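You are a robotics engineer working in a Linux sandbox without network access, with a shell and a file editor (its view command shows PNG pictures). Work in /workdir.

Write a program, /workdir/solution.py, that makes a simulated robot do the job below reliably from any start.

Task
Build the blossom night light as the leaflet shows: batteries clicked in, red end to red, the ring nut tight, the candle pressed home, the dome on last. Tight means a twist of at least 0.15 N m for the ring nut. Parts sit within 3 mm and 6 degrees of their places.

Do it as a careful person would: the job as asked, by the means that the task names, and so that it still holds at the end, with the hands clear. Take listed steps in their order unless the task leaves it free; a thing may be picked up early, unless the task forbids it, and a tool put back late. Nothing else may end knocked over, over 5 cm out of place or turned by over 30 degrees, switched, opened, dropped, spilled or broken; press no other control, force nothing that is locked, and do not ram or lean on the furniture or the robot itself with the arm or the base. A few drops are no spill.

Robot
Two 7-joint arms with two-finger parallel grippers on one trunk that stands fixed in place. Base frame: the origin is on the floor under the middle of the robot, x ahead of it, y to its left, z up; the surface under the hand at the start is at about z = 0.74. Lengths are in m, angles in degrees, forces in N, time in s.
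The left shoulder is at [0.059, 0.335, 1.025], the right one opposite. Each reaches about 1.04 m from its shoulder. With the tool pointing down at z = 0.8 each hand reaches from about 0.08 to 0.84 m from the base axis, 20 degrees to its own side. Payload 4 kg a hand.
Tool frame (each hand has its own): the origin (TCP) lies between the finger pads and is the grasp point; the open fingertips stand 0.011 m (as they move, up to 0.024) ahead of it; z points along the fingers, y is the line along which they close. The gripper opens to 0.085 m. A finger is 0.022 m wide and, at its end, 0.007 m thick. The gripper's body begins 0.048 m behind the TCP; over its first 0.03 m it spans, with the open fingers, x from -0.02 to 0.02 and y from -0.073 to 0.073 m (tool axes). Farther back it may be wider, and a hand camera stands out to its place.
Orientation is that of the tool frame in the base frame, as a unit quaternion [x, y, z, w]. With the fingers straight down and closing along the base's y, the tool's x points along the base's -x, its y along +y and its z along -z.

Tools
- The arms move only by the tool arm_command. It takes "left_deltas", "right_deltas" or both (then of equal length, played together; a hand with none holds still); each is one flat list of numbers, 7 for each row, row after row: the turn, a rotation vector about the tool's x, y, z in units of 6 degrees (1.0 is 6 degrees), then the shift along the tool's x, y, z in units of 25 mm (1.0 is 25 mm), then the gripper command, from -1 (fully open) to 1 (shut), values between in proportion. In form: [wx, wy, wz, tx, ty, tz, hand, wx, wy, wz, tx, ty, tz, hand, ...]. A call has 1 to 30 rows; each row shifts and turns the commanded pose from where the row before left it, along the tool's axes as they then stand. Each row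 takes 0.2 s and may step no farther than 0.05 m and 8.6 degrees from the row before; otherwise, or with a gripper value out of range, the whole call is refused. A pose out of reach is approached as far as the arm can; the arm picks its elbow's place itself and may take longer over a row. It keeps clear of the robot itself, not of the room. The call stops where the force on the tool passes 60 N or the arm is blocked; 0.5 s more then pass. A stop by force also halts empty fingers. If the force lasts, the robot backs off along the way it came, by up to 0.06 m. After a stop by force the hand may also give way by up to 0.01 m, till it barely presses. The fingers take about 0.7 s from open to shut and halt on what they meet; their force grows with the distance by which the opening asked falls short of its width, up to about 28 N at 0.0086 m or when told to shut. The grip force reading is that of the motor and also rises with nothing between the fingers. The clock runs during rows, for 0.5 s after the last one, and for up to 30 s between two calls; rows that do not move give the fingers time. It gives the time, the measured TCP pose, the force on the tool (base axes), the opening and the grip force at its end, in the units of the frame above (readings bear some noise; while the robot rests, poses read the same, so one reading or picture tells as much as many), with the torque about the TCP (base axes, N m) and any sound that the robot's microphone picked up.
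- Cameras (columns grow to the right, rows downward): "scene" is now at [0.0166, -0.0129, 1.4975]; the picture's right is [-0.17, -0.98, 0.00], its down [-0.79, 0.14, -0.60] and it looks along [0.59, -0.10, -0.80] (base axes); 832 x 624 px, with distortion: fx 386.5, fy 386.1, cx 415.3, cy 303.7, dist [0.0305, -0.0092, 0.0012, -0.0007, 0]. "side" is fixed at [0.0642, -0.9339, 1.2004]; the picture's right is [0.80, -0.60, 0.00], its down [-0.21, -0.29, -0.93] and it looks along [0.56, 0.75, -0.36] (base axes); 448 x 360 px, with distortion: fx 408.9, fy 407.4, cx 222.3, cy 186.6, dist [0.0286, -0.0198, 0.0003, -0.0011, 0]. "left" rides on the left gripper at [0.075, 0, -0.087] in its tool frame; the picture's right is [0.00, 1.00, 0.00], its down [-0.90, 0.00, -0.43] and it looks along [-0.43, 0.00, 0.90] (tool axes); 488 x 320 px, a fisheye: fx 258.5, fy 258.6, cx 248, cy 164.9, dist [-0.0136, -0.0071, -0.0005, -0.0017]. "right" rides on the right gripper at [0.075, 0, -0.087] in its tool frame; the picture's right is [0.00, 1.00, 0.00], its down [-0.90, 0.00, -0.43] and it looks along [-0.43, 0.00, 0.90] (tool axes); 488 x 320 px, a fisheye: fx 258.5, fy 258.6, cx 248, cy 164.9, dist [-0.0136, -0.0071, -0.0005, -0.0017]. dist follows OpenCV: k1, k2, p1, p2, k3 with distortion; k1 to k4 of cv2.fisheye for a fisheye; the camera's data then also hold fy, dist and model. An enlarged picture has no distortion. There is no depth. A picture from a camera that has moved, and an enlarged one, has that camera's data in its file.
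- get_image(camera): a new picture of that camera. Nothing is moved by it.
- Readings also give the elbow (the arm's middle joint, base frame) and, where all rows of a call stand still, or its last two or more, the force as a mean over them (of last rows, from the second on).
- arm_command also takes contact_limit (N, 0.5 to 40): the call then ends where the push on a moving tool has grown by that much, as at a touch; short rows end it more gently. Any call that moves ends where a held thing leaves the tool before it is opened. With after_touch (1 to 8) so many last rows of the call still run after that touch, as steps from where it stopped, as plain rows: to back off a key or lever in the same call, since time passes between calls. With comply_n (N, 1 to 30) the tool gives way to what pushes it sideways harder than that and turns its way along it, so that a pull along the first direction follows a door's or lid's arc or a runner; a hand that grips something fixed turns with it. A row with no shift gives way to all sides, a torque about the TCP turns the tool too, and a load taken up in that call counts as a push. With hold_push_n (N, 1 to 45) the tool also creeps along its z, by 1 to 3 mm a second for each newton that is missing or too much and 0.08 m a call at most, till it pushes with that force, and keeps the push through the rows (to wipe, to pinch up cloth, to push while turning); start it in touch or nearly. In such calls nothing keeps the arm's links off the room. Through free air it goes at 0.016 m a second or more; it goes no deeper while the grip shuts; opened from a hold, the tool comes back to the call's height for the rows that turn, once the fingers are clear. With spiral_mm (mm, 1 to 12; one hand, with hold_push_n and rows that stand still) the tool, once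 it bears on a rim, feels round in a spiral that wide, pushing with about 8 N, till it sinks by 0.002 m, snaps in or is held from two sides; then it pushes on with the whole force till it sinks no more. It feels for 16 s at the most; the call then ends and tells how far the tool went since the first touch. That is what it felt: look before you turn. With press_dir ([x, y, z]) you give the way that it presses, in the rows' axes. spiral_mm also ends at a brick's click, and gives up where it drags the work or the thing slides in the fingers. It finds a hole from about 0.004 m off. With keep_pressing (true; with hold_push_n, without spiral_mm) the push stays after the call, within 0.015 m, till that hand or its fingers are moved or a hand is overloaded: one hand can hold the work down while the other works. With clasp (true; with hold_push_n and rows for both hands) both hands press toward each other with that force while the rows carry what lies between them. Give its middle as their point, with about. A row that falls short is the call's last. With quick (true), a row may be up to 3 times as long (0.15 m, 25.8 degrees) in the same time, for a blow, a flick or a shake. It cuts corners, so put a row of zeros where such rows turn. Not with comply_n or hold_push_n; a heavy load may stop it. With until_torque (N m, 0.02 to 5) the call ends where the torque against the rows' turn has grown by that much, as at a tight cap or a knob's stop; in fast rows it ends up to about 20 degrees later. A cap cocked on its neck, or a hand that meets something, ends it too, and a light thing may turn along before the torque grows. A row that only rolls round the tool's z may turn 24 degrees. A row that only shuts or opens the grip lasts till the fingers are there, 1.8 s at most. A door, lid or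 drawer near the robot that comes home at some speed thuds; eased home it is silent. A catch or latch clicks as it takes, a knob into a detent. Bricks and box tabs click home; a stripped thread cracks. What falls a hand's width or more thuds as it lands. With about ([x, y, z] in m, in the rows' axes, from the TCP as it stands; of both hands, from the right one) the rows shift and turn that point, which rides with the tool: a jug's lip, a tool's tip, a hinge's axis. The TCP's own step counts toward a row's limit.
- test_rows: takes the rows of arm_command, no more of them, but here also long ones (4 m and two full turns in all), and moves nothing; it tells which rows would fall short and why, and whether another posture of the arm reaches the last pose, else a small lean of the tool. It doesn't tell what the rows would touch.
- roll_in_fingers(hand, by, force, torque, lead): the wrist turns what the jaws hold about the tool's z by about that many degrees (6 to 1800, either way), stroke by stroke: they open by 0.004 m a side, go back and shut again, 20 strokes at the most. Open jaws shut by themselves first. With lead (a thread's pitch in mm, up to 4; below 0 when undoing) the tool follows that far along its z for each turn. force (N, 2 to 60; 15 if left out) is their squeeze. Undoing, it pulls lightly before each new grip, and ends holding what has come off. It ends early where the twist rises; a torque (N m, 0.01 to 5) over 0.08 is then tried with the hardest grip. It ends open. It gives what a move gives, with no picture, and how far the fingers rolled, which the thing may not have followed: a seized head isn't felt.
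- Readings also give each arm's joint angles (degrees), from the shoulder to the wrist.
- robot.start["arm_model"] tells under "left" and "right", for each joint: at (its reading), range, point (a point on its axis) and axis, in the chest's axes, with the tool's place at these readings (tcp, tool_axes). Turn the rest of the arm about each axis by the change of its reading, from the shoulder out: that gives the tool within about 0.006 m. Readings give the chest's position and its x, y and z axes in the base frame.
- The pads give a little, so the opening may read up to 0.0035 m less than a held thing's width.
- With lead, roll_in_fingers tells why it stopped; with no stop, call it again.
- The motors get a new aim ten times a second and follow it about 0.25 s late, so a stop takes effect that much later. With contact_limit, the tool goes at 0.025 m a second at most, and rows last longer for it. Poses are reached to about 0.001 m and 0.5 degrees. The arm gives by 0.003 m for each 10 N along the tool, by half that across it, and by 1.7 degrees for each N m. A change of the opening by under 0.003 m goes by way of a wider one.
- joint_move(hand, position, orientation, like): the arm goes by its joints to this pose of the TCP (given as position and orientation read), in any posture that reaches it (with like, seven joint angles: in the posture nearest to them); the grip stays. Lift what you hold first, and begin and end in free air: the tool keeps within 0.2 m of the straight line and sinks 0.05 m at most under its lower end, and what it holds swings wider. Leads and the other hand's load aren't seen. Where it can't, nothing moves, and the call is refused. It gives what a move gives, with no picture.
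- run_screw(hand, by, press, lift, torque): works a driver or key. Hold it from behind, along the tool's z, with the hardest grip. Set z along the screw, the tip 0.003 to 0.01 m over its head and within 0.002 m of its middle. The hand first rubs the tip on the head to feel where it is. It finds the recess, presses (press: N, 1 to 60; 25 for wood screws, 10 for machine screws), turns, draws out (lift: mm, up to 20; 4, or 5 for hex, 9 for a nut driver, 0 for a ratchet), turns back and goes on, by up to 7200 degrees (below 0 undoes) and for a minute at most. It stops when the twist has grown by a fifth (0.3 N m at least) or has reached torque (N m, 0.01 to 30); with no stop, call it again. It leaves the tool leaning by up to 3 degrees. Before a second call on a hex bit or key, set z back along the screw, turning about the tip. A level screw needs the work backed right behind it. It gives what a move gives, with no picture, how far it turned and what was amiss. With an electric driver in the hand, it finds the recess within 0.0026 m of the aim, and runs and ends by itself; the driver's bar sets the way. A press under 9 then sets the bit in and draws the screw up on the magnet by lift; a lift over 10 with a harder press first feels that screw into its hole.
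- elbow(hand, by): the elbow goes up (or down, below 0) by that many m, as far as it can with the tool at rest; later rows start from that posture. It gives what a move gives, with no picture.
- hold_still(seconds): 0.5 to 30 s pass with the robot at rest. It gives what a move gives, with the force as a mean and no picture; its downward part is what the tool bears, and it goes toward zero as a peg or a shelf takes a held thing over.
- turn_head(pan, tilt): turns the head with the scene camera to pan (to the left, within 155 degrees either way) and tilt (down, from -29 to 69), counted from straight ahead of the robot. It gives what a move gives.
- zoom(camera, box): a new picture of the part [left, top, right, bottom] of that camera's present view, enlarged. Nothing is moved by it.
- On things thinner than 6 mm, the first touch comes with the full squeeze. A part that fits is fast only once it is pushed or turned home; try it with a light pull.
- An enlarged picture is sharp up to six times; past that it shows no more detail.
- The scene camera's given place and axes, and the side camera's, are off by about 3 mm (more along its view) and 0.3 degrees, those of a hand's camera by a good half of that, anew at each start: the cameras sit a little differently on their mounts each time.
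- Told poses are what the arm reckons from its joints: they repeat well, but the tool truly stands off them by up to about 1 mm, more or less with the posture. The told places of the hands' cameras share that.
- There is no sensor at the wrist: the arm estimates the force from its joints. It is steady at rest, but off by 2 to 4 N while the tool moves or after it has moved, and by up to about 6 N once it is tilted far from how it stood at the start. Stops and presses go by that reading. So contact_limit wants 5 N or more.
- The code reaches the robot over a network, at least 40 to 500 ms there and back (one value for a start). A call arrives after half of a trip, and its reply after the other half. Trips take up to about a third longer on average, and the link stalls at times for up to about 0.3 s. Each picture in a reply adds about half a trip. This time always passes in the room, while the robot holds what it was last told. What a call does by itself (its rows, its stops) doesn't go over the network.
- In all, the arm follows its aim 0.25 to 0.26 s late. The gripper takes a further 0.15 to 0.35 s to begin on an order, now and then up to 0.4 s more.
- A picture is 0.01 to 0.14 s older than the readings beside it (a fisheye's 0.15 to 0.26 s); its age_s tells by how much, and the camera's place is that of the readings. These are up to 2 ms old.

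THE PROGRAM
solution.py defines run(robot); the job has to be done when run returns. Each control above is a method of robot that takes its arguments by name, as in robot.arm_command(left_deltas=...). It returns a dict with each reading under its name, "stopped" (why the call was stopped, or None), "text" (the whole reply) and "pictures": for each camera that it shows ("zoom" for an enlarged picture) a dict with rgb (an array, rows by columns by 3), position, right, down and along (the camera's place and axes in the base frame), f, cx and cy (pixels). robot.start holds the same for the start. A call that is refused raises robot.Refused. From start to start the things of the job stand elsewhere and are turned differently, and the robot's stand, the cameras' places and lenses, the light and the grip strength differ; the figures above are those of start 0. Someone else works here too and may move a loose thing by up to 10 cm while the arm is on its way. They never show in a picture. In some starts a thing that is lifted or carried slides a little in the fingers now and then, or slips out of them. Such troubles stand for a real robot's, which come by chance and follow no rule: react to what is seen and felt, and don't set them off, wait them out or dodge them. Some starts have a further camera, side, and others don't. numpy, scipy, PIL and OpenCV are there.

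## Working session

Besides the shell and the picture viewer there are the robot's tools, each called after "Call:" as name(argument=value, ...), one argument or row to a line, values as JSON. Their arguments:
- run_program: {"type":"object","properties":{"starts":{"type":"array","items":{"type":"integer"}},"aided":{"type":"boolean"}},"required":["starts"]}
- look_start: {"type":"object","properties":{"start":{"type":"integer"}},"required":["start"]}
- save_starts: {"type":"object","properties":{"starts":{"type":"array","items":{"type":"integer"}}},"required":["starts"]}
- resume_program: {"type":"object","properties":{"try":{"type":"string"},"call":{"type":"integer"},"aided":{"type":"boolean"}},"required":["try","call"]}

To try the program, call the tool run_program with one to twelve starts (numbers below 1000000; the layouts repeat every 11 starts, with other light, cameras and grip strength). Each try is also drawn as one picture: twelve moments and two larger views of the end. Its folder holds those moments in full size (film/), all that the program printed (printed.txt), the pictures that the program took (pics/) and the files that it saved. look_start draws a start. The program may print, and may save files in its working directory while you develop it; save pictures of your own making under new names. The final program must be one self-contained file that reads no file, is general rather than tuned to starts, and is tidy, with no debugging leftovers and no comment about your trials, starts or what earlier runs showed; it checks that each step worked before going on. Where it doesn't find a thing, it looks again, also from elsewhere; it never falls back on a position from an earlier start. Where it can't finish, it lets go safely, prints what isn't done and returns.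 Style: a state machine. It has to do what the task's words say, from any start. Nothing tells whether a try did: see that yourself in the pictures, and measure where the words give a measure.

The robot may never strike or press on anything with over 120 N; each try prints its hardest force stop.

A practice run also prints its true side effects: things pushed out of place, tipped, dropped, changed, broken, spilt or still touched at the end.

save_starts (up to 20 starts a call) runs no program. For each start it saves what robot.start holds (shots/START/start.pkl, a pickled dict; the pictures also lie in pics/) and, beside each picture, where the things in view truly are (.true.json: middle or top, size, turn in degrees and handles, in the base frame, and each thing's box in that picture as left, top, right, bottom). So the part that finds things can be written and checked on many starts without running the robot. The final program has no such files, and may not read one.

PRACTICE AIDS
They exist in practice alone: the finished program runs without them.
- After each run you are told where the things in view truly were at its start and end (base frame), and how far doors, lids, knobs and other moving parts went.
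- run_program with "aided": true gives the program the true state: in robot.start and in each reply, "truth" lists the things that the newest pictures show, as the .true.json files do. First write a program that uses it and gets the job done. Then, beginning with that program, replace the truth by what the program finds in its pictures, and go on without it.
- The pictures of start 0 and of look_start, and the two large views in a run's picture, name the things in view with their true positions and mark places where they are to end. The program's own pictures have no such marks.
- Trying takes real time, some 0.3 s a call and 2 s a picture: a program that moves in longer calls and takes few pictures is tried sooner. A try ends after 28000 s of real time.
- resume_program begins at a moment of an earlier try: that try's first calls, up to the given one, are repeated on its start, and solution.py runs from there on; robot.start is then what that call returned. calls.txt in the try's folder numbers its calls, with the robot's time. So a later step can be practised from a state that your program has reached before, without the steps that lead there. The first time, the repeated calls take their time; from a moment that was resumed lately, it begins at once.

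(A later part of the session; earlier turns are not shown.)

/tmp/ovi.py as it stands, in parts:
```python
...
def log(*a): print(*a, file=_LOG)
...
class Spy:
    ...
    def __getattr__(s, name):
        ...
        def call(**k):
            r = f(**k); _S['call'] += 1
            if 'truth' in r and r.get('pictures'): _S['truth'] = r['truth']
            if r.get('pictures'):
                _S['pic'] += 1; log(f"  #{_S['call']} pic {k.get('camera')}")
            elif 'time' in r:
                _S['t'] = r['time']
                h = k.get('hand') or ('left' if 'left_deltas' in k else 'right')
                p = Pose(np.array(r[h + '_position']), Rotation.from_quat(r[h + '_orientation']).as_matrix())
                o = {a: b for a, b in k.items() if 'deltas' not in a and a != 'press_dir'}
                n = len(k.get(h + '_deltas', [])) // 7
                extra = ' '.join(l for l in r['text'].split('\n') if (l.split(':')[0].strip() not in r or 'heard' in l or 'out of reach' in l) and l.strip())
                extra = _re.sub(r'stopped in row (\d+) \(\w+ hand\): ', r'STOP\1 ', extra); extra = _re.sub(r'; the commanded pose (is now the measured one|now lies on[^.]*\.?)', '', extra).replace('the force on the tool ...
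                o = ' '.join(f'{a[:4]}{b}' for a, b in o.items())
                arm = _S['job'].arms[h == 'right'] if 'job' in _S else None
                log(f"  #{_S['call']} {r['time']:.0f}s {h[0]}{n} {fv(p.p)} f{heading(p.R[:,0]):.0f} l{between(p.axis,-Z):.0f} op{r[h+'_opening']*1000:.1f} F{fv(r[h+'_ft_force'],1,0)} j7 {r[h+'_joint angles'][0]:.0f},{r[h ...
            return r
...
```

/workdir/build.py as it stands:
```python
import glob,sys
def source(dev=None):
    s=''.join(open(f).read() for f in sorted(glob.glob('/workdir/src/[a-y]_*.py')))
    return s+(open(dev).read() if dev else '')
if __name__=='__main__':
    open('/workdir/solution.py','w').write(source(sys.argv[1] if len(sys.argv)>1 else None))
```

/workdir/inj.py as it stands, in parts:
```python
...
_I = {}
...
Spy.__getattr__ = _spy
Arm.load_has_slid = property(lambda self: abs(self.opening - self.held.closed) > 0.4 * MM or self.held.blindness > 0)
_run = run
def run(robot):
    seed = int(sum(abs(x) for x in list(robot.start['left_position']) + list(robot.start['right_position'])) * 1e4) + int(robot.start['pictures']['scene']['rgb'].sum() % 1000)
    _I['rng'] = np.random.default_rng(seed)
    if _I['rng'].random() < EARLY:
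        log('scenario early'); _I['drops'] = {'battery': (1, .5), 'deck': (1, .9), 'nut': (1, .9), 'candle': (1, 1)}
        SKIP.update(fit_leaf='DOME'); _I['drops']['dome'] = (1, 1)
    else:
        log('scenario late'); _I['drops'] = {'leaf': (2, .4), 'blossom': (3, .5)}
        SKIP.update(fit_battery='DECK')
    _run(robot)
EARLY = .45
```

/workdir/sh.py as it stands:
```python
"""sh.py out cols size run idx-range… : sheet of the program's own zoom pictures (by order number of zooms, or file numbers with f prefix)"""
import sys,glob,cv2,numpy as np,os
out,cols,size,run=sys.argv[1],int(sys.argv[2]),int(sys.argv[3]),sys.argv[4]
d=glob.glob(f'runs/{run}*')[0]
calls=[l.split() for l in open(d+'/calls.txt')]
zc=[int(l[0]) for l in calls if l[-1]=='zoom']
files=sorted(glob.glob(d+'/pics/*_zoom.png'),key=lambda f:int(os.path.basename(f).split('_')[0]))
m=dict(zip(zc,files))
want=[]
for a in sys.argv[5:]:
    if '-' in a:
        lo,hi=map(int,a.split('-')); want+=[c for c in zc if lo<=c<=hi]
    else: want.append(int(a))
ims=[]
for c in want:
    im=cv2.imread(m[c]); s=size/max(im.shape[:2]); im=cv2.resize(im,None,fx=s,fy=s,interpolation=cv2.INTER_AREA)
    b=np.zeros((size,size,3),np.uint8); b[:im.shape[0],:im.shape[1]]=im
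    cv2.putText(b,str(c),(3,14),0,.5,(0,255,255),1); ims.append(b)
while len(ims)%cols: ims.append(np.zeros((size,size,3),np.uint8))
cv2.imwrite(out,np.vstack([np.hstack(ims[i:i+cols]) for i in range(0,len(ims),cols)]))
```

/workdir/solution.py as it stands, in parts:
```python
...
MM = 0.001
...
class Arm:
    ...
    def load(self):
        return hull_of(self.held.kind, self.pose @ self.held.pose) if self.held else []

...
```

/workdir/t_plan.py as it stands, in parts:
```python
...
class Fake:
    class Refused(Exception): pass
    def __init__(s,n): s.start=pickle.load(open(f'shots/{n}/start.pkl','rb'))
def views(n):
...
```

View /workdir/runs/031_start111/film.png

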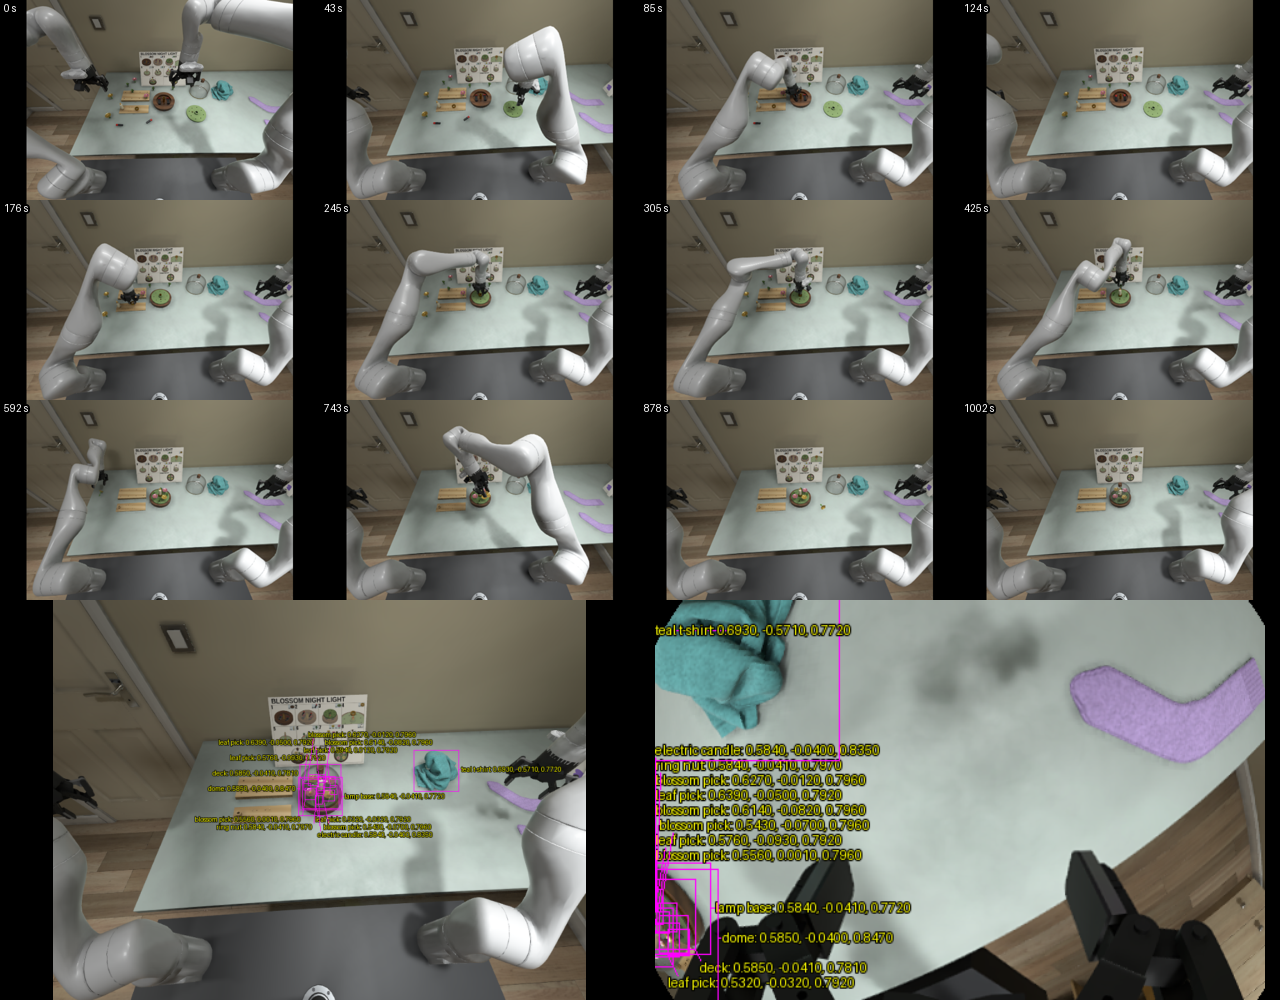

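```bash
cd /workdir && awk '$1>=425 && $1<=530{printf "%s:%s%s ", $1, int($2), substr($4,1,1)}' runs/031_start111/calls.txt; echo; python3 sh.py v/a.png 7 250 031_start111 440-525
```

```text
425:695a 426:695z 427:701a 428:701z 429:702z 430:704a 431:705a 432:706a 433:707a 434:709a 435:710a 436:711a 437:712a 438:713a 439:714a 440:716a 441:717a 442:718a 443:719a 444:720a 445:721a 446:723a 447:724a 448:725a 449:726a 450:727a 451:729a 452:736a 453:738a 454:738z 455:742a 456:742z 457:748a 458:748z 459:749z 460:751a 461:752a 462:753a 463:754a 464:756a 465:757a 466:758a 467:760a 468:761a 469:762a 470:763a 471:764a 472:765a 473:767a 474:768a 475:769a 476:770a 477:771a 478:772a 479:774a 480:775a 481:777a 482:779a 483:785a 484:785z 485:793a 486:794z 487:794z 488:796a 489:798a 490:798a 491:799a 492:801a 493:802a 494:803a 495:805a 496:805a 497:806a 498:808a 499:809a 500:810a 501:812a 502:813a 503:813a 504:815a 505:816a 506:817a 507:819a 508:820a 509:821a 510:830a 511:831a 512:831z 513:836a 514:836z 515:843a 516:844a 517:846a 518:848a 519:850a 520:859j 521:864a 522:869a 523:870a 524:872a 525:873a 526:878a 527:880a 528:880z 529:880z 530:880z 
```

View /workdir/v/a.png

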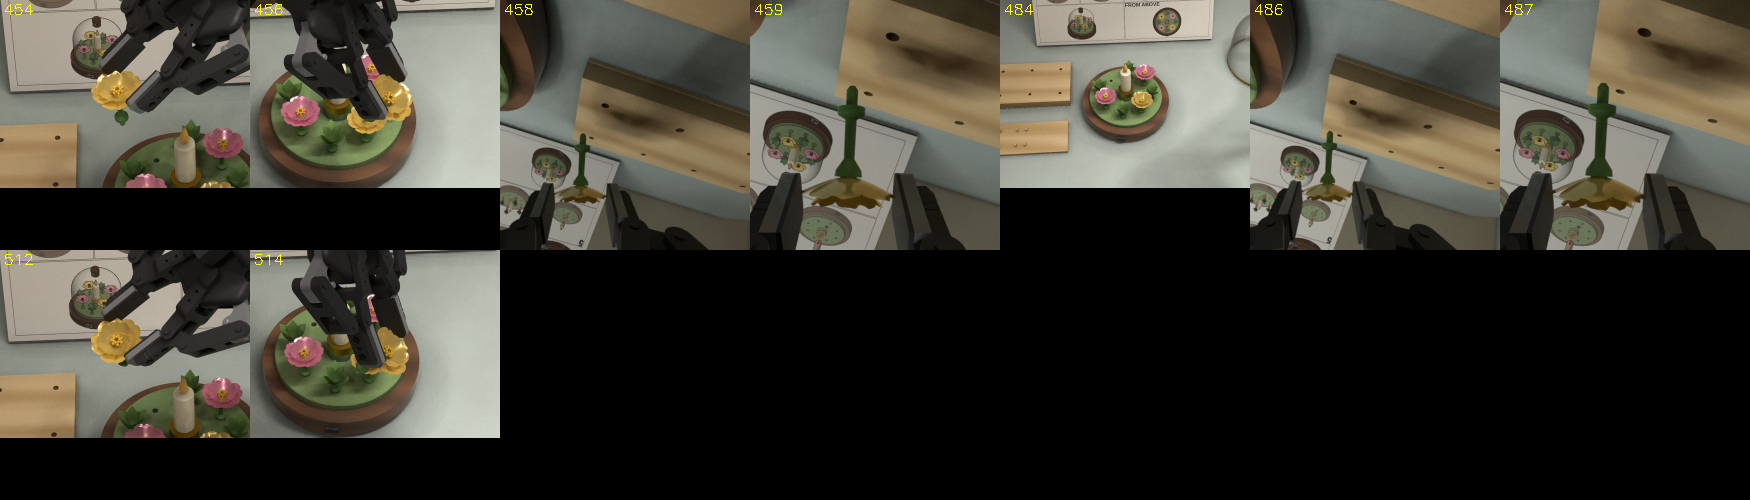

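```bash
cd /workdir && python3 sh.py v/a.png 6 290 031_start111 385-430
```

```text
(no output)
```

View /workdir/v/a.png

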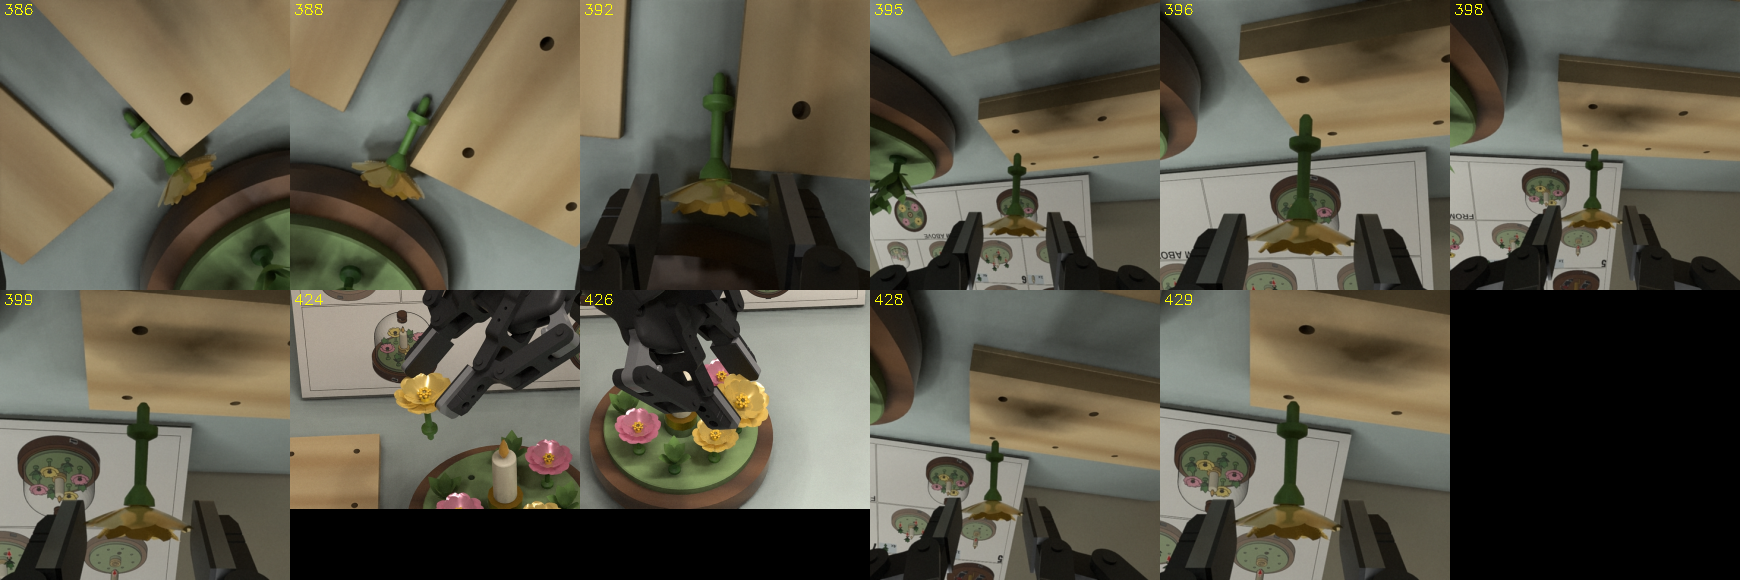

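Call:
save_starts(
  starts=[111],
)

```text
shots/111: start.pkl, pics/000_scene.true.json, pics/000_right.true.json, pics/000_left.true.json, pics/000_side.true.json
```

```bash
cd /workdir && python3 - <<'E'
import pickle,glob
for n in (111,1):
    s=pickle.load(open(f'shots/{n}/start.pkl','rb')); print(n,s['left_position'],s['right_position'],s['pictures']['scene']['position'])
s=pickle.load(open('shots/111/start.pkl','rb'))
src=open('inj.py').read()
src=src.replace("Arm.load_has_slid = property(lambda self: abs(self.opening - self.held.closed) > 0.4 * MM or self.held.blindness > 0)\n","")
src=src.replace("    if _I['rng'].random() < EARLY:", f"    if np.allclose(robot.start['pictures']['scene']['position'], {list(map(float,s['pictures']['scene']['position']))}, atol=2e-4):\n        log('scenario none'); _I['drops'] = {{}}\n    elif _I['rng'].random() < EARLY:")
src=src.replace("EARLY = .45","EARLY = .2")
open('inj2.py','w').write(src)
E
cat ov.py inj2.py > /tmp/ovi.py; python3 build.py /tmp/ovi.py; python3 -c "import ast;ast.parse(open('solution.py').read())"
```

```text
111 [0.4345, 0.326, 1.0626] [0.4411, -0.1288, 1.0869] [ 1.9700e-02 -1.0000e-03  1.5001e+00]
1 [0.441, 0.3181, 1.0923] [0.5365, -0.0877, 1.0047] [ 1.9700e-02 -1.0000e-04  1.5001e+00]
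```

Call:
run_program(
  starts=[111,22,24,25,27,28,30,32],
  aided=true,
)

```text
start 111: the program ran to its end; ended at 725 s after 430 calls; force stops 0; side effects: none; picture: runs/033_start111/film.png
truly, at the start (base frame, m): lamp base middle [0.582, -0.044, 0.772], turned -88.0 degrees; deck middle [0.47, -0.293, 0.751], turned 163.0 degrees; leaf pick middle [0.773, 0.285, 0.762], turned 170.0 degrees; blossom pick middle [0.616, 0.1, 0.774], turned 43.0 degrees; leaf pick middle [0.719, 0.045, 0.762], turned -7.0 degrees; blossom pick middle [0.438, 0.367, 0.766], turned 118.0 degrees; leaf pick middle [0.723, -0.134, 0.762], turned 28.0 degrees; blossom pick middle [0.827, 0.226, 0.766], turned 166.0 degrees; leaf pick middle [0.684, 0.227, 0.77], turned -90.0 degrees; blossom pick middle [0.627, 0.4, 0.766], turned 102.0 degrees; dome middle [0.694, -0.363, 0.817], turned -84.0 degrees; battery middle [0.406, 0.07, 0.747], turned -144.0 degrees; battery middle [0.379, 0.283, 0.747], turned -5.0 degrees; ring nut middle [0.515, 0.173, 0.751], turned -29.0 degrees; electric candle middle [0.515, 0.285, 0.791], turned 90.0 degrees; cell rest middle [0.515, 0.195, 0.75], turned -90.0 degrees
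truly, at the end (base frame, m): lamp base middle [0.582, -0.041, 0.772], turned -105.0 degrees; deck middle [0.583, -0.04, 0.781], turned -105.0 degrees; leaf pick middle [0.53, -0.027, 0.792], turned 143.0 degrees; blossom pick middle [0.608, -0.083, 0.796], turned -22.0 degrees; leaf pick middle [0.57, -0.093, 0.792], turned -31.0 degrees; blossom pick middle [0.627, -0.014, 0.796], turned 4.0 degrees; leaf pick middle [0.596, 0.011, 0.792], turned 52.0 degrees; blossom pick middle [0.557, 0.003, 0.796], turned 99.0 degrees; leaf pick middle [0.635, -0.054, 0.792], turned -129.0 degrees; blossom pick middle [0.539, -0.066, 0.796], turned -118.0 degrees; dome middle [0.584, -0.04, 0.847], turned -54.0 degrees; battery middle [0.591, -0.006, 0.761], turned -105.0 degrees; battery middle [0.573, -0.076, 0.761], turned -105.0 degrees; ring nut middle [0.582, -0.041, 0.797], turned -57.0 degrees; electric candle middle [0.582, -0.041, 0.835], turned 75.0 degrees; teal t-shirt middle [0.693, -0.571, 0.772], its own corners (two of the hem, then the upper outer ends) [[0.614, -0.575, 0.741], [0.686, -0.567, 0.741], [0.742, -0.669, 0.741], [0.638, -0.494, 0.741]], the middle of its top edge [0.777, -0.593, 0.745], 20% lying open
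While planting the blossoms: the fingers did not close on the yellow
While planting the blossoms: the fingers did not close on the yellow
The night light is built.
robot time 724 calls 430 pics 161

start 22: the program ran to its end; ended at 1241 s after 729 calls; force stops 0; side effects: none; picture: runs/033_start22/film.png
truly, at the start (base frame, m): lamp base middle [0.643, -0.197, 0.772], turned -91.0 degrees; deck middle [0.467, -0.4, 0.751], turned 83.0 degrees; leaf pick middle [0.363, 0.161, 0.762], turned -103.0 degrees; blossom pick middle [0.628, 0.257, 0.766], turned 108.0 degrees; leaf pick middle [0.776, 0.053, 0.762], turned -121.0 degrees; blossom pick middle [0.717, 0.017, 0.751], turned -122.0 degrees; leaf pick middle [0.466, -0.228, 0.762], turned 78.0 degrees; blossom pick middle [0.476, -0.149, 0.766], turned -148.0 degrees; leaf pick middle [0.664, 0.086, 0.77], turned -91.0 degrees; blossom pick middle [0.48, 0.257, 0.766], turned 114.0 degrees; dome middle [0.655, -0.491, 0.817], turned -95.0 degrees; battery middle [0.45, -0.065, 0.747], turned -19.0 degrees; battery middle [0.388, 0.077, 0.747], turned -126.0 degrees; ring nut middle [0.729, 0.112, 0.745], turned 120.0 degrees; electric candle middle [0.517, 0.121, 0.791], turned 89.0 degrees; cell rest middle [0.516, 0.031, 0.75], turned -91.0 degrees
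truly, at the end (base frame, m): lamp base middle [0.647, -0.192, 0.772], turned -108.0 degrees; deck middle [0.648, -0.192, 0.781], turned -107.0 degrees; leaf pick middle [0.7, -0.208, 0.792], turned -6.0 degrees; blossom pick middle [0.671, -0.236, 0.796], turned 126.0 degrees; leaf pick middle [0.632, -0.243, 0.792], turned -19.0 degrees; blossom pick middle [0.692, -0.168, 0.796], turned 109.0 degrees; leaf pick middle [0.664, -0.14, 0.792], turned 63.0 degrees; blossom pick middle [0.624, -0.147, 0.796], turned -71.0 degrees; leaf pick middle [0.596, -0.176, 0.792], turned -85.0 degrees; blossom pick middle [0.603, -0.215, 0.796], turned 160.0 degrees; dome middle [0.649, -0.192, 0.847], turned -65.0 degrees; battery middle [0.45, -0.065, 0.747], turned -19.0 degrees; battery middle [0.388, 0.077, 0.747], turned -126.0 degrees; ring nut middle [0.647, -0.192, 0.797], turned -13.0 degrees; electric candle middle [0.646, -0.192, 0.835], turned 68.0 degrees; teal t-shirt middle [0.693, -0.721, 0.772], its own corners (two of the hem, then the upper outer ends) [[0.614, -0.725, 0.741], [0.686, -0.717, 0.741], [0.742, -0.819, 0.741], [0.638, -0.644, 0.741]], the middle of its top edge [0.777, -0.743, 0.745], 20% lying open
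While planting the leaves: the leaf left the fingers
While planting the blossoms: the pink left the fingers
While planting the blossoms: no hand can grip the pink where it is
While planting the blossoms: the yellow left the fingers
While planting the blossoms: no hand can grip the pink where it is
While planting the blossoms: the hand met something on its way down to the pink
While planting the blossoms: the yellow left the fingers
While planting the blossoms: the hand met something on its way down to the pink
The night light is built.
robot time 1241 calls 729 pics 262

start 24: the program ran to its end; ended at 765 s after 473 calls; force stops 0; side effects: none; picture: runs/033_start24/film.png
truly, at the start (base frame, m): lamp base middle [0.575, -0.2, 0.772], turned -90.0 degrees; deck middle [0.54, -0.413, 0.751], turned -85.0 degrees; leaf pick middle [0.814, 0.156, 0.762], turned 165.0 degrees; blossom pick middle [0.597, 0.237, 0.766], turned -19.0 degrees; leaf pick middle [0.718, -0.047, 0.762], turned -176.0 degrees; blossom pick middle [0.473, 0.249, 0.766], turned -137.0 degrees; leaf pick middle [0.421, -0.1, 0.762], turned 155.0 degrees; blossom pick middle [0.326, -0.117, 0.766], turned 74.0 degrees; leaf pick middle [0.736, 0.241, 0.762], turned -8.0 degrees; blossom pick middle [0.564, 0.039, 0.753], turned -167.0 degrees; dome middle [0.72, -0.508, 0.817], turned -80.0 degrees; battery middle [0.42, 0.111, 0.747], turned -24.0 degrees; battery middle [0.425, -0.213, 0.747], turned 38.0 degrees; ring nut middle [0.406, 0.065, 0.745], turned -174.0 degrees; electric candle middle [0.515, 0.135, 0.791], turned 90.0 degrees; cell rest middle [0.515, 0.045, 0.75], turned -90.0 degrees
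truly, at the end (base frame, m): lamp base middle [0.574, -0.2, 0.772], turned -101.0 degrees; deck middle [0.574, -0.199, 0.781], turned -101.0 degrees; leaf pick middle [0.564, -0.253, 0.792], turned 111.0 degrees; blossom pick middle [0.545, -0.157, 0.796], turned 140.0 degrees; leaf pick middle [0.628, -0.209, 0.792], turned -167.0 degrees; blossom pick middle [0.532, -0.227, 0.796], turned -96.0 degrees; leaf pick middle [0.584, -0.146, 0.792], turned 140.0 degrees; blossom pick middle [0.602, -0.241, 0.796], turned 19.0 degrees; leaf pick middle [0.52, -0.189, 0.792], turned -84.0 degrees; blossom pick middle [0.616, -0.171, 0.796], turned 149.0 degrees; dome middle [0.574, -0.2, 0.847], turned -35.0 degrees; battery middle [0.42, 0.111, 0.747], turned -24.0 degrees; battery middle [0.425, -0.213, 0.747], turned 38.0 degrees; ring nut middle [0.574, -0.2, 0.797], turned 132.0 degrees; electric candle middle [0.574, -0.2, 0.835], turned 60.0 degrees; teal t-shirt middle [0.693, -0.72, 0.772], its own corners (two of the hem, then the upper outer ends) [[0.614, -0.725, 0.741], [0.686, -0.716, 0.741], [0.743, -0.819, 0.741], [0.639, -0.644, 0.741]], the middle of its top edge [0.777, -0.743, 0.745], 20% lying open
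While planting the leaves: the leaf left the fingers
While planting the leaves: the leaf left the fingers
While planting the blossoms: the pink left the fingers
While planting the blossoms: the yellow left the fingers
While planting the blossoms: the pink left the fingers
The night light is built.
robot time 765 calls 473 pics 184

start 25: the program ran to its end; ended at 1185 s after 624 calls; force stops 0; side effects: none; picture: runs/033_start25/film.png
truly, at the start (base frame, m): lamp base middle [0.644, -0.201, 0.772], turned -86.0 degrees; deck middle [0.524, -0.431, 0.751], turned 63.0 degrees; leaf pick middle [0.748, 0.24, 0.762], turned 59.0 degrees; blossom pick middle [0.677, 0.215, 0.766], turned 166.0 degrees; leaf pick middle [0.83, 0.06, 0.762], turned -18.0 degrees; blossom pick middle [0.403, 0.129, 0.766], turned -173.0 degrees; leaf pick middle [0.496, -0.142, 0.762], turned -4.0 degrees; blossom pick middle [0.717, -0.344, 0.766], turned -33.0 degrees; leaf pick middle [0.424, -0.1, 0.762], turned 97.0 degrees; blossom pick middle [0.437, -0.215, 0.766], turned -79.0 degrees; dome middle [0.745, -0.475, 0.817], turned -90.0 degrees; battery middle [0.783, -0.005, 0.747], turned -163.0 degrees; battery middle [0.625, 0.243, 0.747], turned 3.0 degrees; ring nut middle [0.559, 0.207, 0.745], turned -130.0 degrees; electric candle middle [0.565, 0.135, 0.791], turned 90.0 degrees; cell rest middle [0.565, 0.045, 0.75], turned -90.0 degrees
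truly, at the end (base frame, m): lamp base middle [0.646, -0.201, 0.772], turned -100.0 degrees; deck middle [0.647, -0.2, 0.781], turned -101.0 degrees; leaf pick middle [0.7, -0.21, 0.792], turned 109.0 degrees; blossom pick middle [0.676, -0.242, 0.796], turned -74.0 degrees; leaf pick middle [0.594, -0.19, 0.792], turned -45.0 degrees; blossom pick middle [0.689, -0.172, 0.796], turned 113.0 degrees; leaf pick middle [0.636, -0.253, 0.792], turned -29.0 degrees; blossom pick middle [0.619, -0.158, 0.796], turned 62.0 degrees; leaf pick middle [0.657, -0.147, 0.792], turned 50.0 degrees; blossom pick middle [0.605, -0.228, 0.796], turned -178.0 degrees; dome middle [0.646, -0.201, 0.847], turned -57.0 degrees; battery middle [0.783, -0.005, 0.747], turned -163.0 degrees; battery middle [0.625, 0.243, 0.747], turned 3.0 degrees; ring nut middle [0.646, -0.201, 0.797], turned 112.0 degrees; electric candle middle [0.646, -0.2, 0.835], turned 60.0 degrees; teal t-shirt middle [0.743, -0.72, 0.772], its own corners (two of the hem, then the upper outer ends) [[0.664, -0.725, 0.741], [0.736, -0.716, 0.741], [0.793, -0.819, 0.741], [0.689, -0.644, 0.741]], the middle of its top edge [0.827, -0.743, 0.745], 20% lying open
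While setting the ring nut on the post: the fingers did not close on the nut
While planting the leaves: the leaf left the fingers
While planting the leaves: the leaf is not where it was
While planting the leaves: the hand met something on its way down to the leaf
While planting the leaves: the leaf is not where it was
While planting the leaves: the leaf left the fingers
While planting the blossoms: the pink left the fingers
While planting the blossoms: the pink left the fingers
While planting the blossoms: the pink left the fingers
The night light is built.
robot time 1185 calls 624 pics 237

start 27: the program ran to its end; ended at 1225 s after 627 calls; force stops 0; side effects: none; picture: runs/033_start27/film.png
truly, at the start (base frame, m): lamp base middle [0.581, -0.102, 0.772], turned -90.0 degrees; deck middle [0.472, -0.342, 0.751], turned 54.0 degrees; leaf pick middle [0.734, 0.158, 0.762], turned 48.0 degrees; blossom pick middle [0.554, 0.334, 0.766], turned 5.0 degrees; leaf pick middle [0.416, 0.073, 0.762], turned 28.0 degrees; blossom pick middle [0.783, 0.219, 0.766], turned 90.0 degrees; leaf pick middle [0.737, 0.008, 0.762], turned 94.0 degrees; blossom pick middle [0.727, -0.119, 0.766], turned -126.0 degrees; leaf pick middle [0.366, 0.337, 0.762], turned -16.0 degrees; blossom pick middle [0.639, 0.268, 0.751], turned 79.0 degrees; dome middle [0.692, -0.41, 0.817], turned -97.0 degrees; battery middle [0.842, 0.296, 0.747], turned -56.0 degrees; battery middle [0.414, 0.262, 0.747], turned -40.0 degrees; ring nut middle [0.423, 0.185, 0.745], turned -161.0 degrees; electric candle middle [0.515, 0.235, 0.791], turned 90.0 degrees; cell rest middle [0.515, 0.145, 0.75], turned -90.0 degrees
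truly, at the end (base frame, m): lamp base middle [0.584, -0.1, 0.772], turned -108.0 degrees; deck middle [0.585, -0.099, 0.781], turned -108.0 degrees; leaf pick middle [0.599, 0.164, 0.77], turned 63.0 degrees; blossom pick middle [0.583, -0.078, 0.791], turned 140.0 degrees; leaf pick middle [0.605, 0.036, 0.77], turned -80.0 degrees; blossom pick middle [0.783, 0.219, 0.766], turned 90.0 degrees; leaf pick middle [0.674, 0.04, 0.77], turned 79.0 degrees; blossom pick middle [0.547, 0.002, 0.751], turned 109.0 degrees; leaf pick middle [0.603, 0.101, 0.77], turned -1.0 degrees; blossom pick middle [0.639, 0.268, 0.751], turned 79.0 degrees; dome middle [0.692, -0.41, 0.817], turned -97.0 degrees; battery middle [0.842, 0.296, 0.747], turned -56.0 degrees; battery middle [0.414, 0.262, 0.747], turned -40.0 degrees; ring nut middle [0.584, -0.1, 0.797], turned 139.0 degrees; electric candle middle [0.584, -0.1, 0.835], turned 75.0 degrees; teal t-shirt middle [0.693, -0.621, 0.772], its own corners (two of the hem, then the upper outer ends) [[0.614, -0.625, 0.741], [0.686, -0.617, 0.741], [0.742, -0.719, 0.741], [0.638, -0.544, 0.741]], the middle of its top edge [0.777, -0.643, 0.745], 20% lying open
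While setting the deck on the base: the deck left the fingers
While planting the leaves: the leaf left the fingers
While planting the leaves: the leaf left the fingers
While planting the blossoms: the pink left the fingers
While planting the blossoms: the pink left the fingers
While planting the blossoms: no hand can grip the pink on the lamp
While planting the blossoms: no hand can grip the pink on the lamp
While planting the blossoms: no hand can grip the pink on the lamp
While planting the blossoms: no hand can grip the pink on the lamp
While planting the blossoms: no hand can grip the pink on the lamp
While planting the blossoms: no hand can grip the pink on the lamp
While planting the blossoms: no hand can grip the pink on the lamp
Not done: planting the blossoms, checking the picks, setting the dome on.
robot time 1225 calls 627 pics 225

start 28: the program ran to its end; ended at 933 s after 565 calls; force stops 0; side effects: none; picture: runs/033_start28/film.png
truly, at the start (base frame, m): lamp base middle [0.617, -0.096, 0.772], turned -91.0 degrees; deck middle [0.537, -0.389, 0.751], turned -72.0 degrees; leaf pick middle [0.638, 0.211, 0.762], turned -135.0 degrees; blossom pick middle [0.767, 0.294, 0.766], turned 146.0 degrees; leaf pick middle [0.481, -0.057, 0.762], turned 13.0 degrees; blossom pick middle [0.751, -0.018, 0.766], turned -31.0 degrees; leaf pick middle [0.777, 0.163, 0.762], turned -85.0 degrees; blossom pick middle [0.843, 0.17, 0.766], turned 39.0 degrees; leaf pick middle [0.695, -0.231, 0.762], turned -49.0 degrees; blossom pick middle [0.423, 0.117, 0.766], turned 147.0 degrees; dome middle [0.737, -0.364, 0.817], turned -87.0 degrees; battery middle [0.54, 0.037, 0.753], turned 64.0 degrees; battery middle [0.584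, 0.327, 0.747], turned 105.0 degrees; ring nut middle [0.475, 0.297, 0.745], turned 153.0 degrees; electric candle middle [0.559, 0.226, 0.791], turned 90.0 degrees; cell rest middle [0.559, 0.136, 0.75], turned -90.0 degrees
truly, at the end (base frame, m): lamp base middle [0.616, -0.099, 0.772], turned -105.0 degrees; deck middle [0.615, -0.099, 0.781], turned -107.0 degrees; leaf pick middle [0.631, -0.047, 0.792], turned -169.0 degrees; blossom pick middle [0.591, -0.055, 0.796], turned -130.0 degrees; leaf pick middle [0.563, -0.084, 0.792], turned 6.0 degrees; blossom pick middle [0.659, -0.075, 0.796], turned 6.0 degrees; leaf pick middle [0.599, -0.151, 0.792], turned -103.0 degrees; blossom pick middle [0.639, -0.144, 0.796], turned -29.0 degrees; leaf pick middle [0.667, -0.115, 0.792], turned -157.0 degrees; blossom pick middle [0.57, -0.123, 0.796], turned 90.0 degrees; dome middle [0.616, -0.099, 0.847], turned -57.0 degrees; battery middle [0.54, 0.037, 0.753], turned 64.0 degrees; battery middle [0.584, 0.327, 0.747], turned 105.0 degrees; ring nut middle [0.616, -0.099, 0.797], turned 127.0 degrees; electric candle middle [0.617, -0.098, 0.836], turned 45.0 degrees; teal t-shirt middle [0.743, -0.62, 0.772], its own corners (two of the hem, then the upper outer ends) [[0.664, -0.625, 0.741], [0.736, -0.616, 0.741], [0.793, -0.719, 0.741], [0.688, -0.544, 0.741]], the middle of its top edge [0.827, -0.643, 0.745], 20% lying open
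While planting the leaves: the leaf left the fingers
While planting the blossoms: the fingers did not close on the yellow
While planting the blossoms: the fingers did not close on the pink
While planting the blossoms: the pink left the fingers
While planting the blossoms: the pink left the fingers
While planting the blossoms: the pink left the fingers
The night light is built.
robot time 933 calls 565 pics 203

start 30: the program ran to its end; ended at 1163 s after 600 calls; force stops 0; side effects: none; picture: runs/033_start30/film.png
truly, at the start (base frame, m): lamp base middle [0.625, -0.1, 0.772], turned -90.0 degrees; deck middle [0.507, -0.337, 0.751], turned -159.0 degrees; leaf pick middle [0.665, 0.359, 0.762], turned 38.0 degrees; blossom pick middle [0.753, 0.243, 0.766], turned -20.0 degrees; leaf pick middle [0.451, -0.093, 0.762], turned 19.0 degrees; blossom pick middle [0.761, -0.038, 0.766], turned 28.0 degrees; leaf pick middle [0.716, -0.23, 0.762], turned -89.0 degrees; blossom pick middle [0.665, 0.051, 0.774], turned -87.0 degrees; leaf pick middle [0.559, 0.322, 0.762], turned -58.0 degrees; blossom pick middle [0.424, 0.191, 0.766], turned -105.0 degrees; dome middle [0.736, -0.376, 0.817], turned -90.0 degrees; battery middle [0.476, 0.299, 0.747], turned 130.0 degrees; battery middle [0.489, 0.086, 0.747], turned -50.0 degrees; ring nut middle [0.816, 0.171, 0.745], turned 171.0 degrees; electric candle middle [0.567, 0.221, 0.791], turned 89.0 degrees; cell rest middle [0.566, 0.131, 0.75], turned -91.0 degrees
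truly, at the end (base frame, m): lamp base middle [0.626, -0.094, 0.772], turned -110.0 degrees; deck middle [0.627, -0.094, 0.781], turned -109.0 degrees; leaf pick middle [0.609, -0.144, 0.792], turned -131.0 degrees; blossom pick middle [0.649, -0.139, 0.796], turned -93.0 degrees; leaf pick middle [0.644, -0.042, 0.792], turned -3.0 degrees; blossom pick middle [0.672, -0.072, 0.796], turned -51.0 degrees; leaf pick middle [0.678, -0.111, 0.792], turned -25.0 degrees; blossom pick middle [0.605, -0.048, 0.796], turned 177.0 degrees; leaf pick middle [0.575, -0.076, 0.792], turned -91.0 degrees; blossom pick middle [0.581, -0.115, 0.796], turned -153.0 degrees; dome middle [0.626, -0.093, 0.847], turned -61.0 degrees; battery middle [0.476, 0.299, 0.747], turned 130.0 degrees; battery middle [0.489, 0.086, 0.747], turned -50.0 degrees; ring nut middle [0.626, -0.094, 0.797], turned 33.0 degrees; electric candle middle [0.625, -0.094, 0.835], turned 74.0 degrees; teal t-shirt middle [0.743, -0.621, 0.772], its own corners (two of the hem, then the upper outer ends) [[0.664, -0.625, 0.741], [0.736, -0.617, 0.741], [0.792, -0.719, 0.741], [0.688, -0.544, 0.741]], the middle of its top edge [0.827, -0.643, 0.745], 20% lying open
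While planting the leaves: the leaf left the fingers
While planting the leaves: the leaf left the fingers
While planting the blossoms: the yellow left the fingers
While planting the blossoms: the yellow left the fingers
While planting the blossoms: the pink left the fingers
While checking the picks: not every pick stands in its hole
The night light is built.
robot time 1162 calls 600 pics 226

start 32: the program ran to its end; ended at 827 s after 448 calls; force stops 0; side effects: none; picture: runs/033_start32/film.png
truly, at the start (base frame, m): lamp base middle [0.593, -0.13, 0.772], turned -88.0 degrees; deck middle [0.451, -0.379, 0.751], turned 154.0 degrees; leaf pick middle [0.668, 0.331, 0.762], turned -4.0 degrees; blossom pick middle [0.522, 0.298, 0.766], turned 83.0 degrees; leaf pick middle [0.713, 0.262, 0.749], turned 118.0 degrees; blossom pick middle [0.731, -0.07, 0.766], turned 11.0 degrees; leaf pick middle [0.668, -0.288, 0.762], turned 67.0 degrees; blossom pick middle [0.603, -0.266, 0.766], turned 86.0 degrees; leaf pick middle [0.426, 0.225, 0.762], turned -155.0 degrees; blossom pick middle [0.607, 0.154, 0.774], turned -91.0 degrees; dome middle [0.766, -0.413, 0.817], turned -93.0 degrees; battery middle [0.763, 0.331, 0.747], turned 136.0 degrees; battery middle [0.883, 0.237, 0.747], turned 35.0 degrees; ring nut middle [0.395, 0.087, 0.745], turned -66.0 degrees; electric candle middle [0.515, 0.235, 0.791], turned 90.0 degrees; cell rest middle [0.515, 0.145, 0.75], turned -90.0 degrees
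truly, at the end (base frame, m): lamp base middle [0.594, -0.127, 0.772], turned -97.0 degrees; deck middle [0.595, -0.127, 0.781], turned -97.0 degrees; leaf pick middle [0.541, -0.12, 0.792], turned -10.0 degrees; blossom pick middle [0.564, -0.087, 0.796], turned -166.0 degrees; leaf pick middle [0.649, -0.133, 0.792], turned -54.0 degrees; blossom pick middle [0.635, -0.096, 0.796], turned 6.0 degrees; leaf pick middle [0.602, -0.073, 0.792], turned 88.0 degrees; blossom pick middle [0.626, -0.166, 0.796], turned 165.0 degrees; leaf pick middle [0.588, -0.181, 0.792], turned 175.0 degrees; blossom pick middle [0.555, -0.158, 0.796], turned -115.0 degrees; dome middle [0.596, -0.126, 0.847], turned -64.0 degrees; battery middle [0.763, 0.331, 0.747], turned 136.0 degrees; battery middle [0.883, 0.237, 0.747], turned 35.0 degrees; ring nut middle [0.594, -0.127, 0.797], turned -118.0 degrees; electric candle middle [0.593, -0.126, 0.836], turned 91.0 degrees; teal t-shirt middle [0.693, -0.62, 0.772], its own corners (two of the hem, then the upper outer ends) [[0.614, -0.625, 0.741], [0.686, -0.616, 0.741], [0.743, -0.719, 0.741], [0.638, -0.544, 0.741]], the middle of its top edge [0.777, -0.643, 0.745], 20% lying open
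While planting the blossoms: the pink left the fingers
While planting the blossoms: the yellow left the fingers
While planting the blossoms: the yellow left the fingers
The night light is built.
robot time 827 calls 448 pics 167
```

```bash
cd /workdir && python3 build.py; n=$(grep -n 'did not close on the yellow' runs/033_start111/log.txt | head -1 | cut -d: -f1); sed -n "$((n-14)),$((n+55))p" runs/033_start111/log.txt | grep -v ' pic \|    fit\|^   [bdlcn]' | cut -c1-170; echo ======; grep -n '!!!' runs/033_start27/log.txt | cut -c1-80 | head -8; n=$(grep -n 'no hand can grip' runs/033_start27/log.txt | tail -2 | head -1 | cut -d: -f1); sed -n "$((n)),$((n+60))p" runs/033_start27/log.txt | grep -v ' pic \|^   [bdlcny]' | cut -c1-170 | head -30
```

```text
sits True pink [606.8 -82.9 795.5] y-65.9 t0.0 h0 ERR [-1.2 0.1 -0.5] true y-22 t0
=== fit_blossom at 507s call 315
plan yellow [436 365 740] t0 left c3.5 w40 take f-150 l16 -> lamp ('pick', 7) f-84 l16 1s
  #316 514s l17 [424.7 359.1 863.8] f-79 l16 op85.2 F[-1 0 1] j7 2,17,55/22  
  #318 516s l6 [426.6 360.3 864.7] f-150 l16 op85.2 F[-2 1 -2] j7 -36,26,91/92  
measure 0s yellow [436.7 366.6 765.5] y0.0 t0.7 h100 ERR [-1.3 -0.4 -0.5] true y118 t0
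plan yellow [437 366 740] t1 left c3.8 w40 take f-135 l8 -> lamp ('pick', 7) f-84 l8 1s
  #320 520s l5 [434.4 365.5 839.7] f-135 l7 op54.0 F[-0 1 -0] j7 -36,33,90/95  heard: thud
  #321 522s l2 [435.3 365.2 805.2] f-135 l8 op54.0 F[-1 -0 -0] j7 -31,36,83/86 cont8 
  #322 523s l1 [435.4 365.2 805.2] f-135 l8 op0.0 F[-1 -0 -0] j7 -31,37,83/86  
!!! Hitch('the fingers did not close on the yellow')
=== recover at 523s call 322
  #323 525s l1 [435.4 365.2 805.2] f-135 l8 op7.9 F[-1 -0 -0] j7 -31,37,83/86  
  #324 526s l5 [435.3 365.1 866.2] f-135 l8 op7.9 F[-1 -0 -3] j7 -39,30,94/100  
  #325 532s l18 [430.6 669.1 949.9] f40 l0 op7.9 F[-2 1 -4] j7 -22,33,19/-13  
survey 4s boards {'rack': ('[649.0 195.8 740.0]', 90.3), 'rest': ('[514.3 195.0 740.0]', 90.3), 'leaflet': ('[770.4 -46.5 740.0]', 0.1)} 
   pink [824.1 225.9 765.5] y0.0 t0.0 h0 ERR [-2.9 -0.1 -0.5] true y166 t0 s0.91 
   yellow [624.0 398.8 765.5] y0.0 t0.0 h0 ERR [-3.0 -1.2 -0.5] true y102 t0 s0.88 
   yellow [510.6 386.1 751.4] y17.3 t70.0 h17 ERR [-1.4 -0.9 0.4] true y110 t70 s0.70 
=== fit_blossom at 532s call 331
plan yellow [624 399 740] t0 left c3.4 w40 take f-30 l8 -> lamp ('pick', 7) f-84 l8 1s
  #332 543s l13 [629.7 396.7 865.8] f40 l8 op84.8 F[-2 -1 -2] j7 11,52,-21/-50  
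  #334 545s l6 [628.9 396.4 865.6] f-30 l8 op84.8 F[-1 1 -0] j7 -12,51,24/21  
measure 0s yellow [626.5 400.1 765.5] y0.0 t0.7 h-12 ERR [-0.5 0.1 -0.5] true y102 t0
plan yellow [626 400 740] t1 left c3.5 w40 take f-30 l9 -> lamp ('pick', 7) f-84 l8 1s
  #336 549s l4 [629.0 398.8 839.4] f-30 l8 op54.0 F[-1 1 -1] j7 -12,53,24/20  
  #337 551s l2 [628.6 398.7 805.8] f-30 l8 op54.0 F[-2 -0 -1] j7 -12,55,23/19 cont8 
  #338 552s l1 [628.6 398.8 806.1] f-30 l9 op0.0 F[-2 0 -2] j7 -12,55,23/19  
!!! Hitch('the fingers did not close on the yellow')
=== recover at 552s call 338
  #339 554s l1 [628.6 398.8 806.0] f-30 l9 op7.9 F[-2 0 -2] j7 -12,56,23/19  
  #340 556s l6 [628.9 399.0 866.4] f-30 l9 op7.9 F[-1 -1 -3] j7 -12,51,25/20  
  #341 560s l14 [431.6 670.4 947.8] f40 l0 op7.9 F[-2 1 -1] j7 -44,31,2/-13  
  #342 561s l1 [429.9 670.8 950.1] f40 l0 op7.9 F[-1 0 -2] j7 -44,31,2/-13  
survey 4s boards {'rack': ('[649.1 195.9 740.0]', 90.2), 'rest': ('[514.2 195.1 740.0]', 90.4), 'leaflet': ('[770.6 -47.1 740.0]', 0.1)} 
   pink [824.2 225.9 765.5] y0.0 t0.0 h0 ERR [-2.8 -0.1 -0.5] true y166 t0 s0.91 
   yellow [510.8 385.9 751.4] y18.1 t70.0 h18 ERR [-1.2 -1.1 0.4] true y110 t70 s0.69 
   yellow [563.7 391.3 751.4] y81.4 t70.0 h81 ERR [-2.3 -0.7 0.4] true y-11 t70 s0.69 
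=== fit_blossom at 561s call 348
plan pink [824 226 740] t0 left c4.4 w40 take f120 l16 -> lamp ('pick', 6) f54 l16 0s
  #349 572s l17 [818.8 236.3 864.7] f49 l16 op84.8 F[-1 2 -3] j7 1,73,-52/-54  
  #351 575s l6 [818.2 236.5 863.5] f120 l16 op84.8 F[-1 1 -0] j7 5,72,-117/-124  
======
101:!!! Hitch('the deck left the fingers')
517:!!! Hitch('the leaf left the fingers')
568:!!! Hitch('the leaf left the fingers')
760:!!! Hitch('the pink left the fingers')
797:!!! Hitch('the pink left the fingers')
963:!!! Hitch('no hand can grip the pink on the lamp')
1004:!!! Hitch('no hand can grip the pink on the lamp')
1044:!!! Hitch('no hand can grip the pink on the lamp')
!!! Hitch('no hand can grip the pink on the lamp')
=== recover at 1160s call 603
  #604 1161s l1 [623.4 -107.2 860.3] f-179 l25 op8.1 F[0 1 0] j7 9,62,126/146  
  #605 1163s l5 [623.7 -107.9 921.2] f-179 l25 op8.1 F[2 -1 -2] j7 10,59,128/145  
  #606 1168s l24 [429.9 670.8 950.3] f40 l0 op8.1 F[0 -1 -2] j7 -26,32,16/-14  
survey 4s boards {'rack': ('[635.4 134.2 740.0]', 92.4), 'rest': ('[515.6 145.0 740.0]', 90.0), 'leaflet': ('[771.9 -98.4 740.0]', -0.1)} 
   pink [547.3 2.2 751.4] y19.3 t70.0 h19 ERR [0.3 0.2 0.4] true y109 t70 s0.87 
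   pink [584.6 -78.6 791.4] y4.0 t70.0 h4 ERR [1.6 -0.6 0.4] true y140 t70 s0.55 
NO PLAN pink [560.7 -80.2 782.7] 0s
  #613 1179s r19 [605.1 -76.9 879.7] f95 l0 op85.3 F[0 -0 0] j7 38,49,84/57  
  #615 1181s r6 [607.5 -76.5 879.6] f25 l0 op85.3 F[1 -0 -0] j7 48,55,26/-12  
    fit pink 0.80
    fit pink 0.80
measure 0s pink [583.7 -78.1 791.4] y3.1 t70.0 h3 ERR [0.7 -0.1 0.4] true y140 t70
NO PLAN pink [559.8 -79.4 782.7] 0s
  #617 1201s r17 [431.9 -669.6 949.8] f-40 l0 op85.3 F[-1 -1 1] j7 -6,44,37/-14  
  #618 1207s l28 [646.0 -128.2 847.4] f-178 l25 op0.0 F[1 0 -1] j7 11,70,124/146  
  #619 1208s l1 [644.8 -128.2 851.1] f-178 l25 op0.0 F[1 0 -3] j7 11,70,124/146  
  #620 1210s l3 [643.6 -128.7 808.8] f-179 l25 op0.0 F[2 1 -2] j7 11,72,123/147 cont6 
  #621 1212s l2 [620.9 -104.7 810.5] f-179 l25 op0.0 F[2 1 -1] j7 7,69,120/147 cont8 
  #622 1213s l1 [622.4 -107.4 810.3] f-179 l25 op0.0 F[0 1 -1] j7 7,70,120/147  
  #623 1215s l5 [622.6 -107.6 860.7] f-179 l25 op0.0 F[-0 -1 -0] j7 7,66,122/146  
!!! Hitch('no hand can grip the pink on the lamp')
=== finish at 1215s call 623
  #624 1216s l1 [622.8 -107.8 861.0] f-179 l25 op8.1 F[-0 -1 -0] j7 8,66,122/146  
  #625 1218s l6 [622.5 -107.6 921.0] f-179 l25 op8.1 F[1 1 -2] j7 8,62,123/145  
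  #626 1224s l24 [428.2 669.9 947.9] f40 l0 op8.1 F[3 2 -2] j7 -21,34,21/-14  
  #627 1225s l1 [429.5 670.0 950.0] f40 l0 op8.1 F[1 0 -1] j7 -20,33,20/-14  
```

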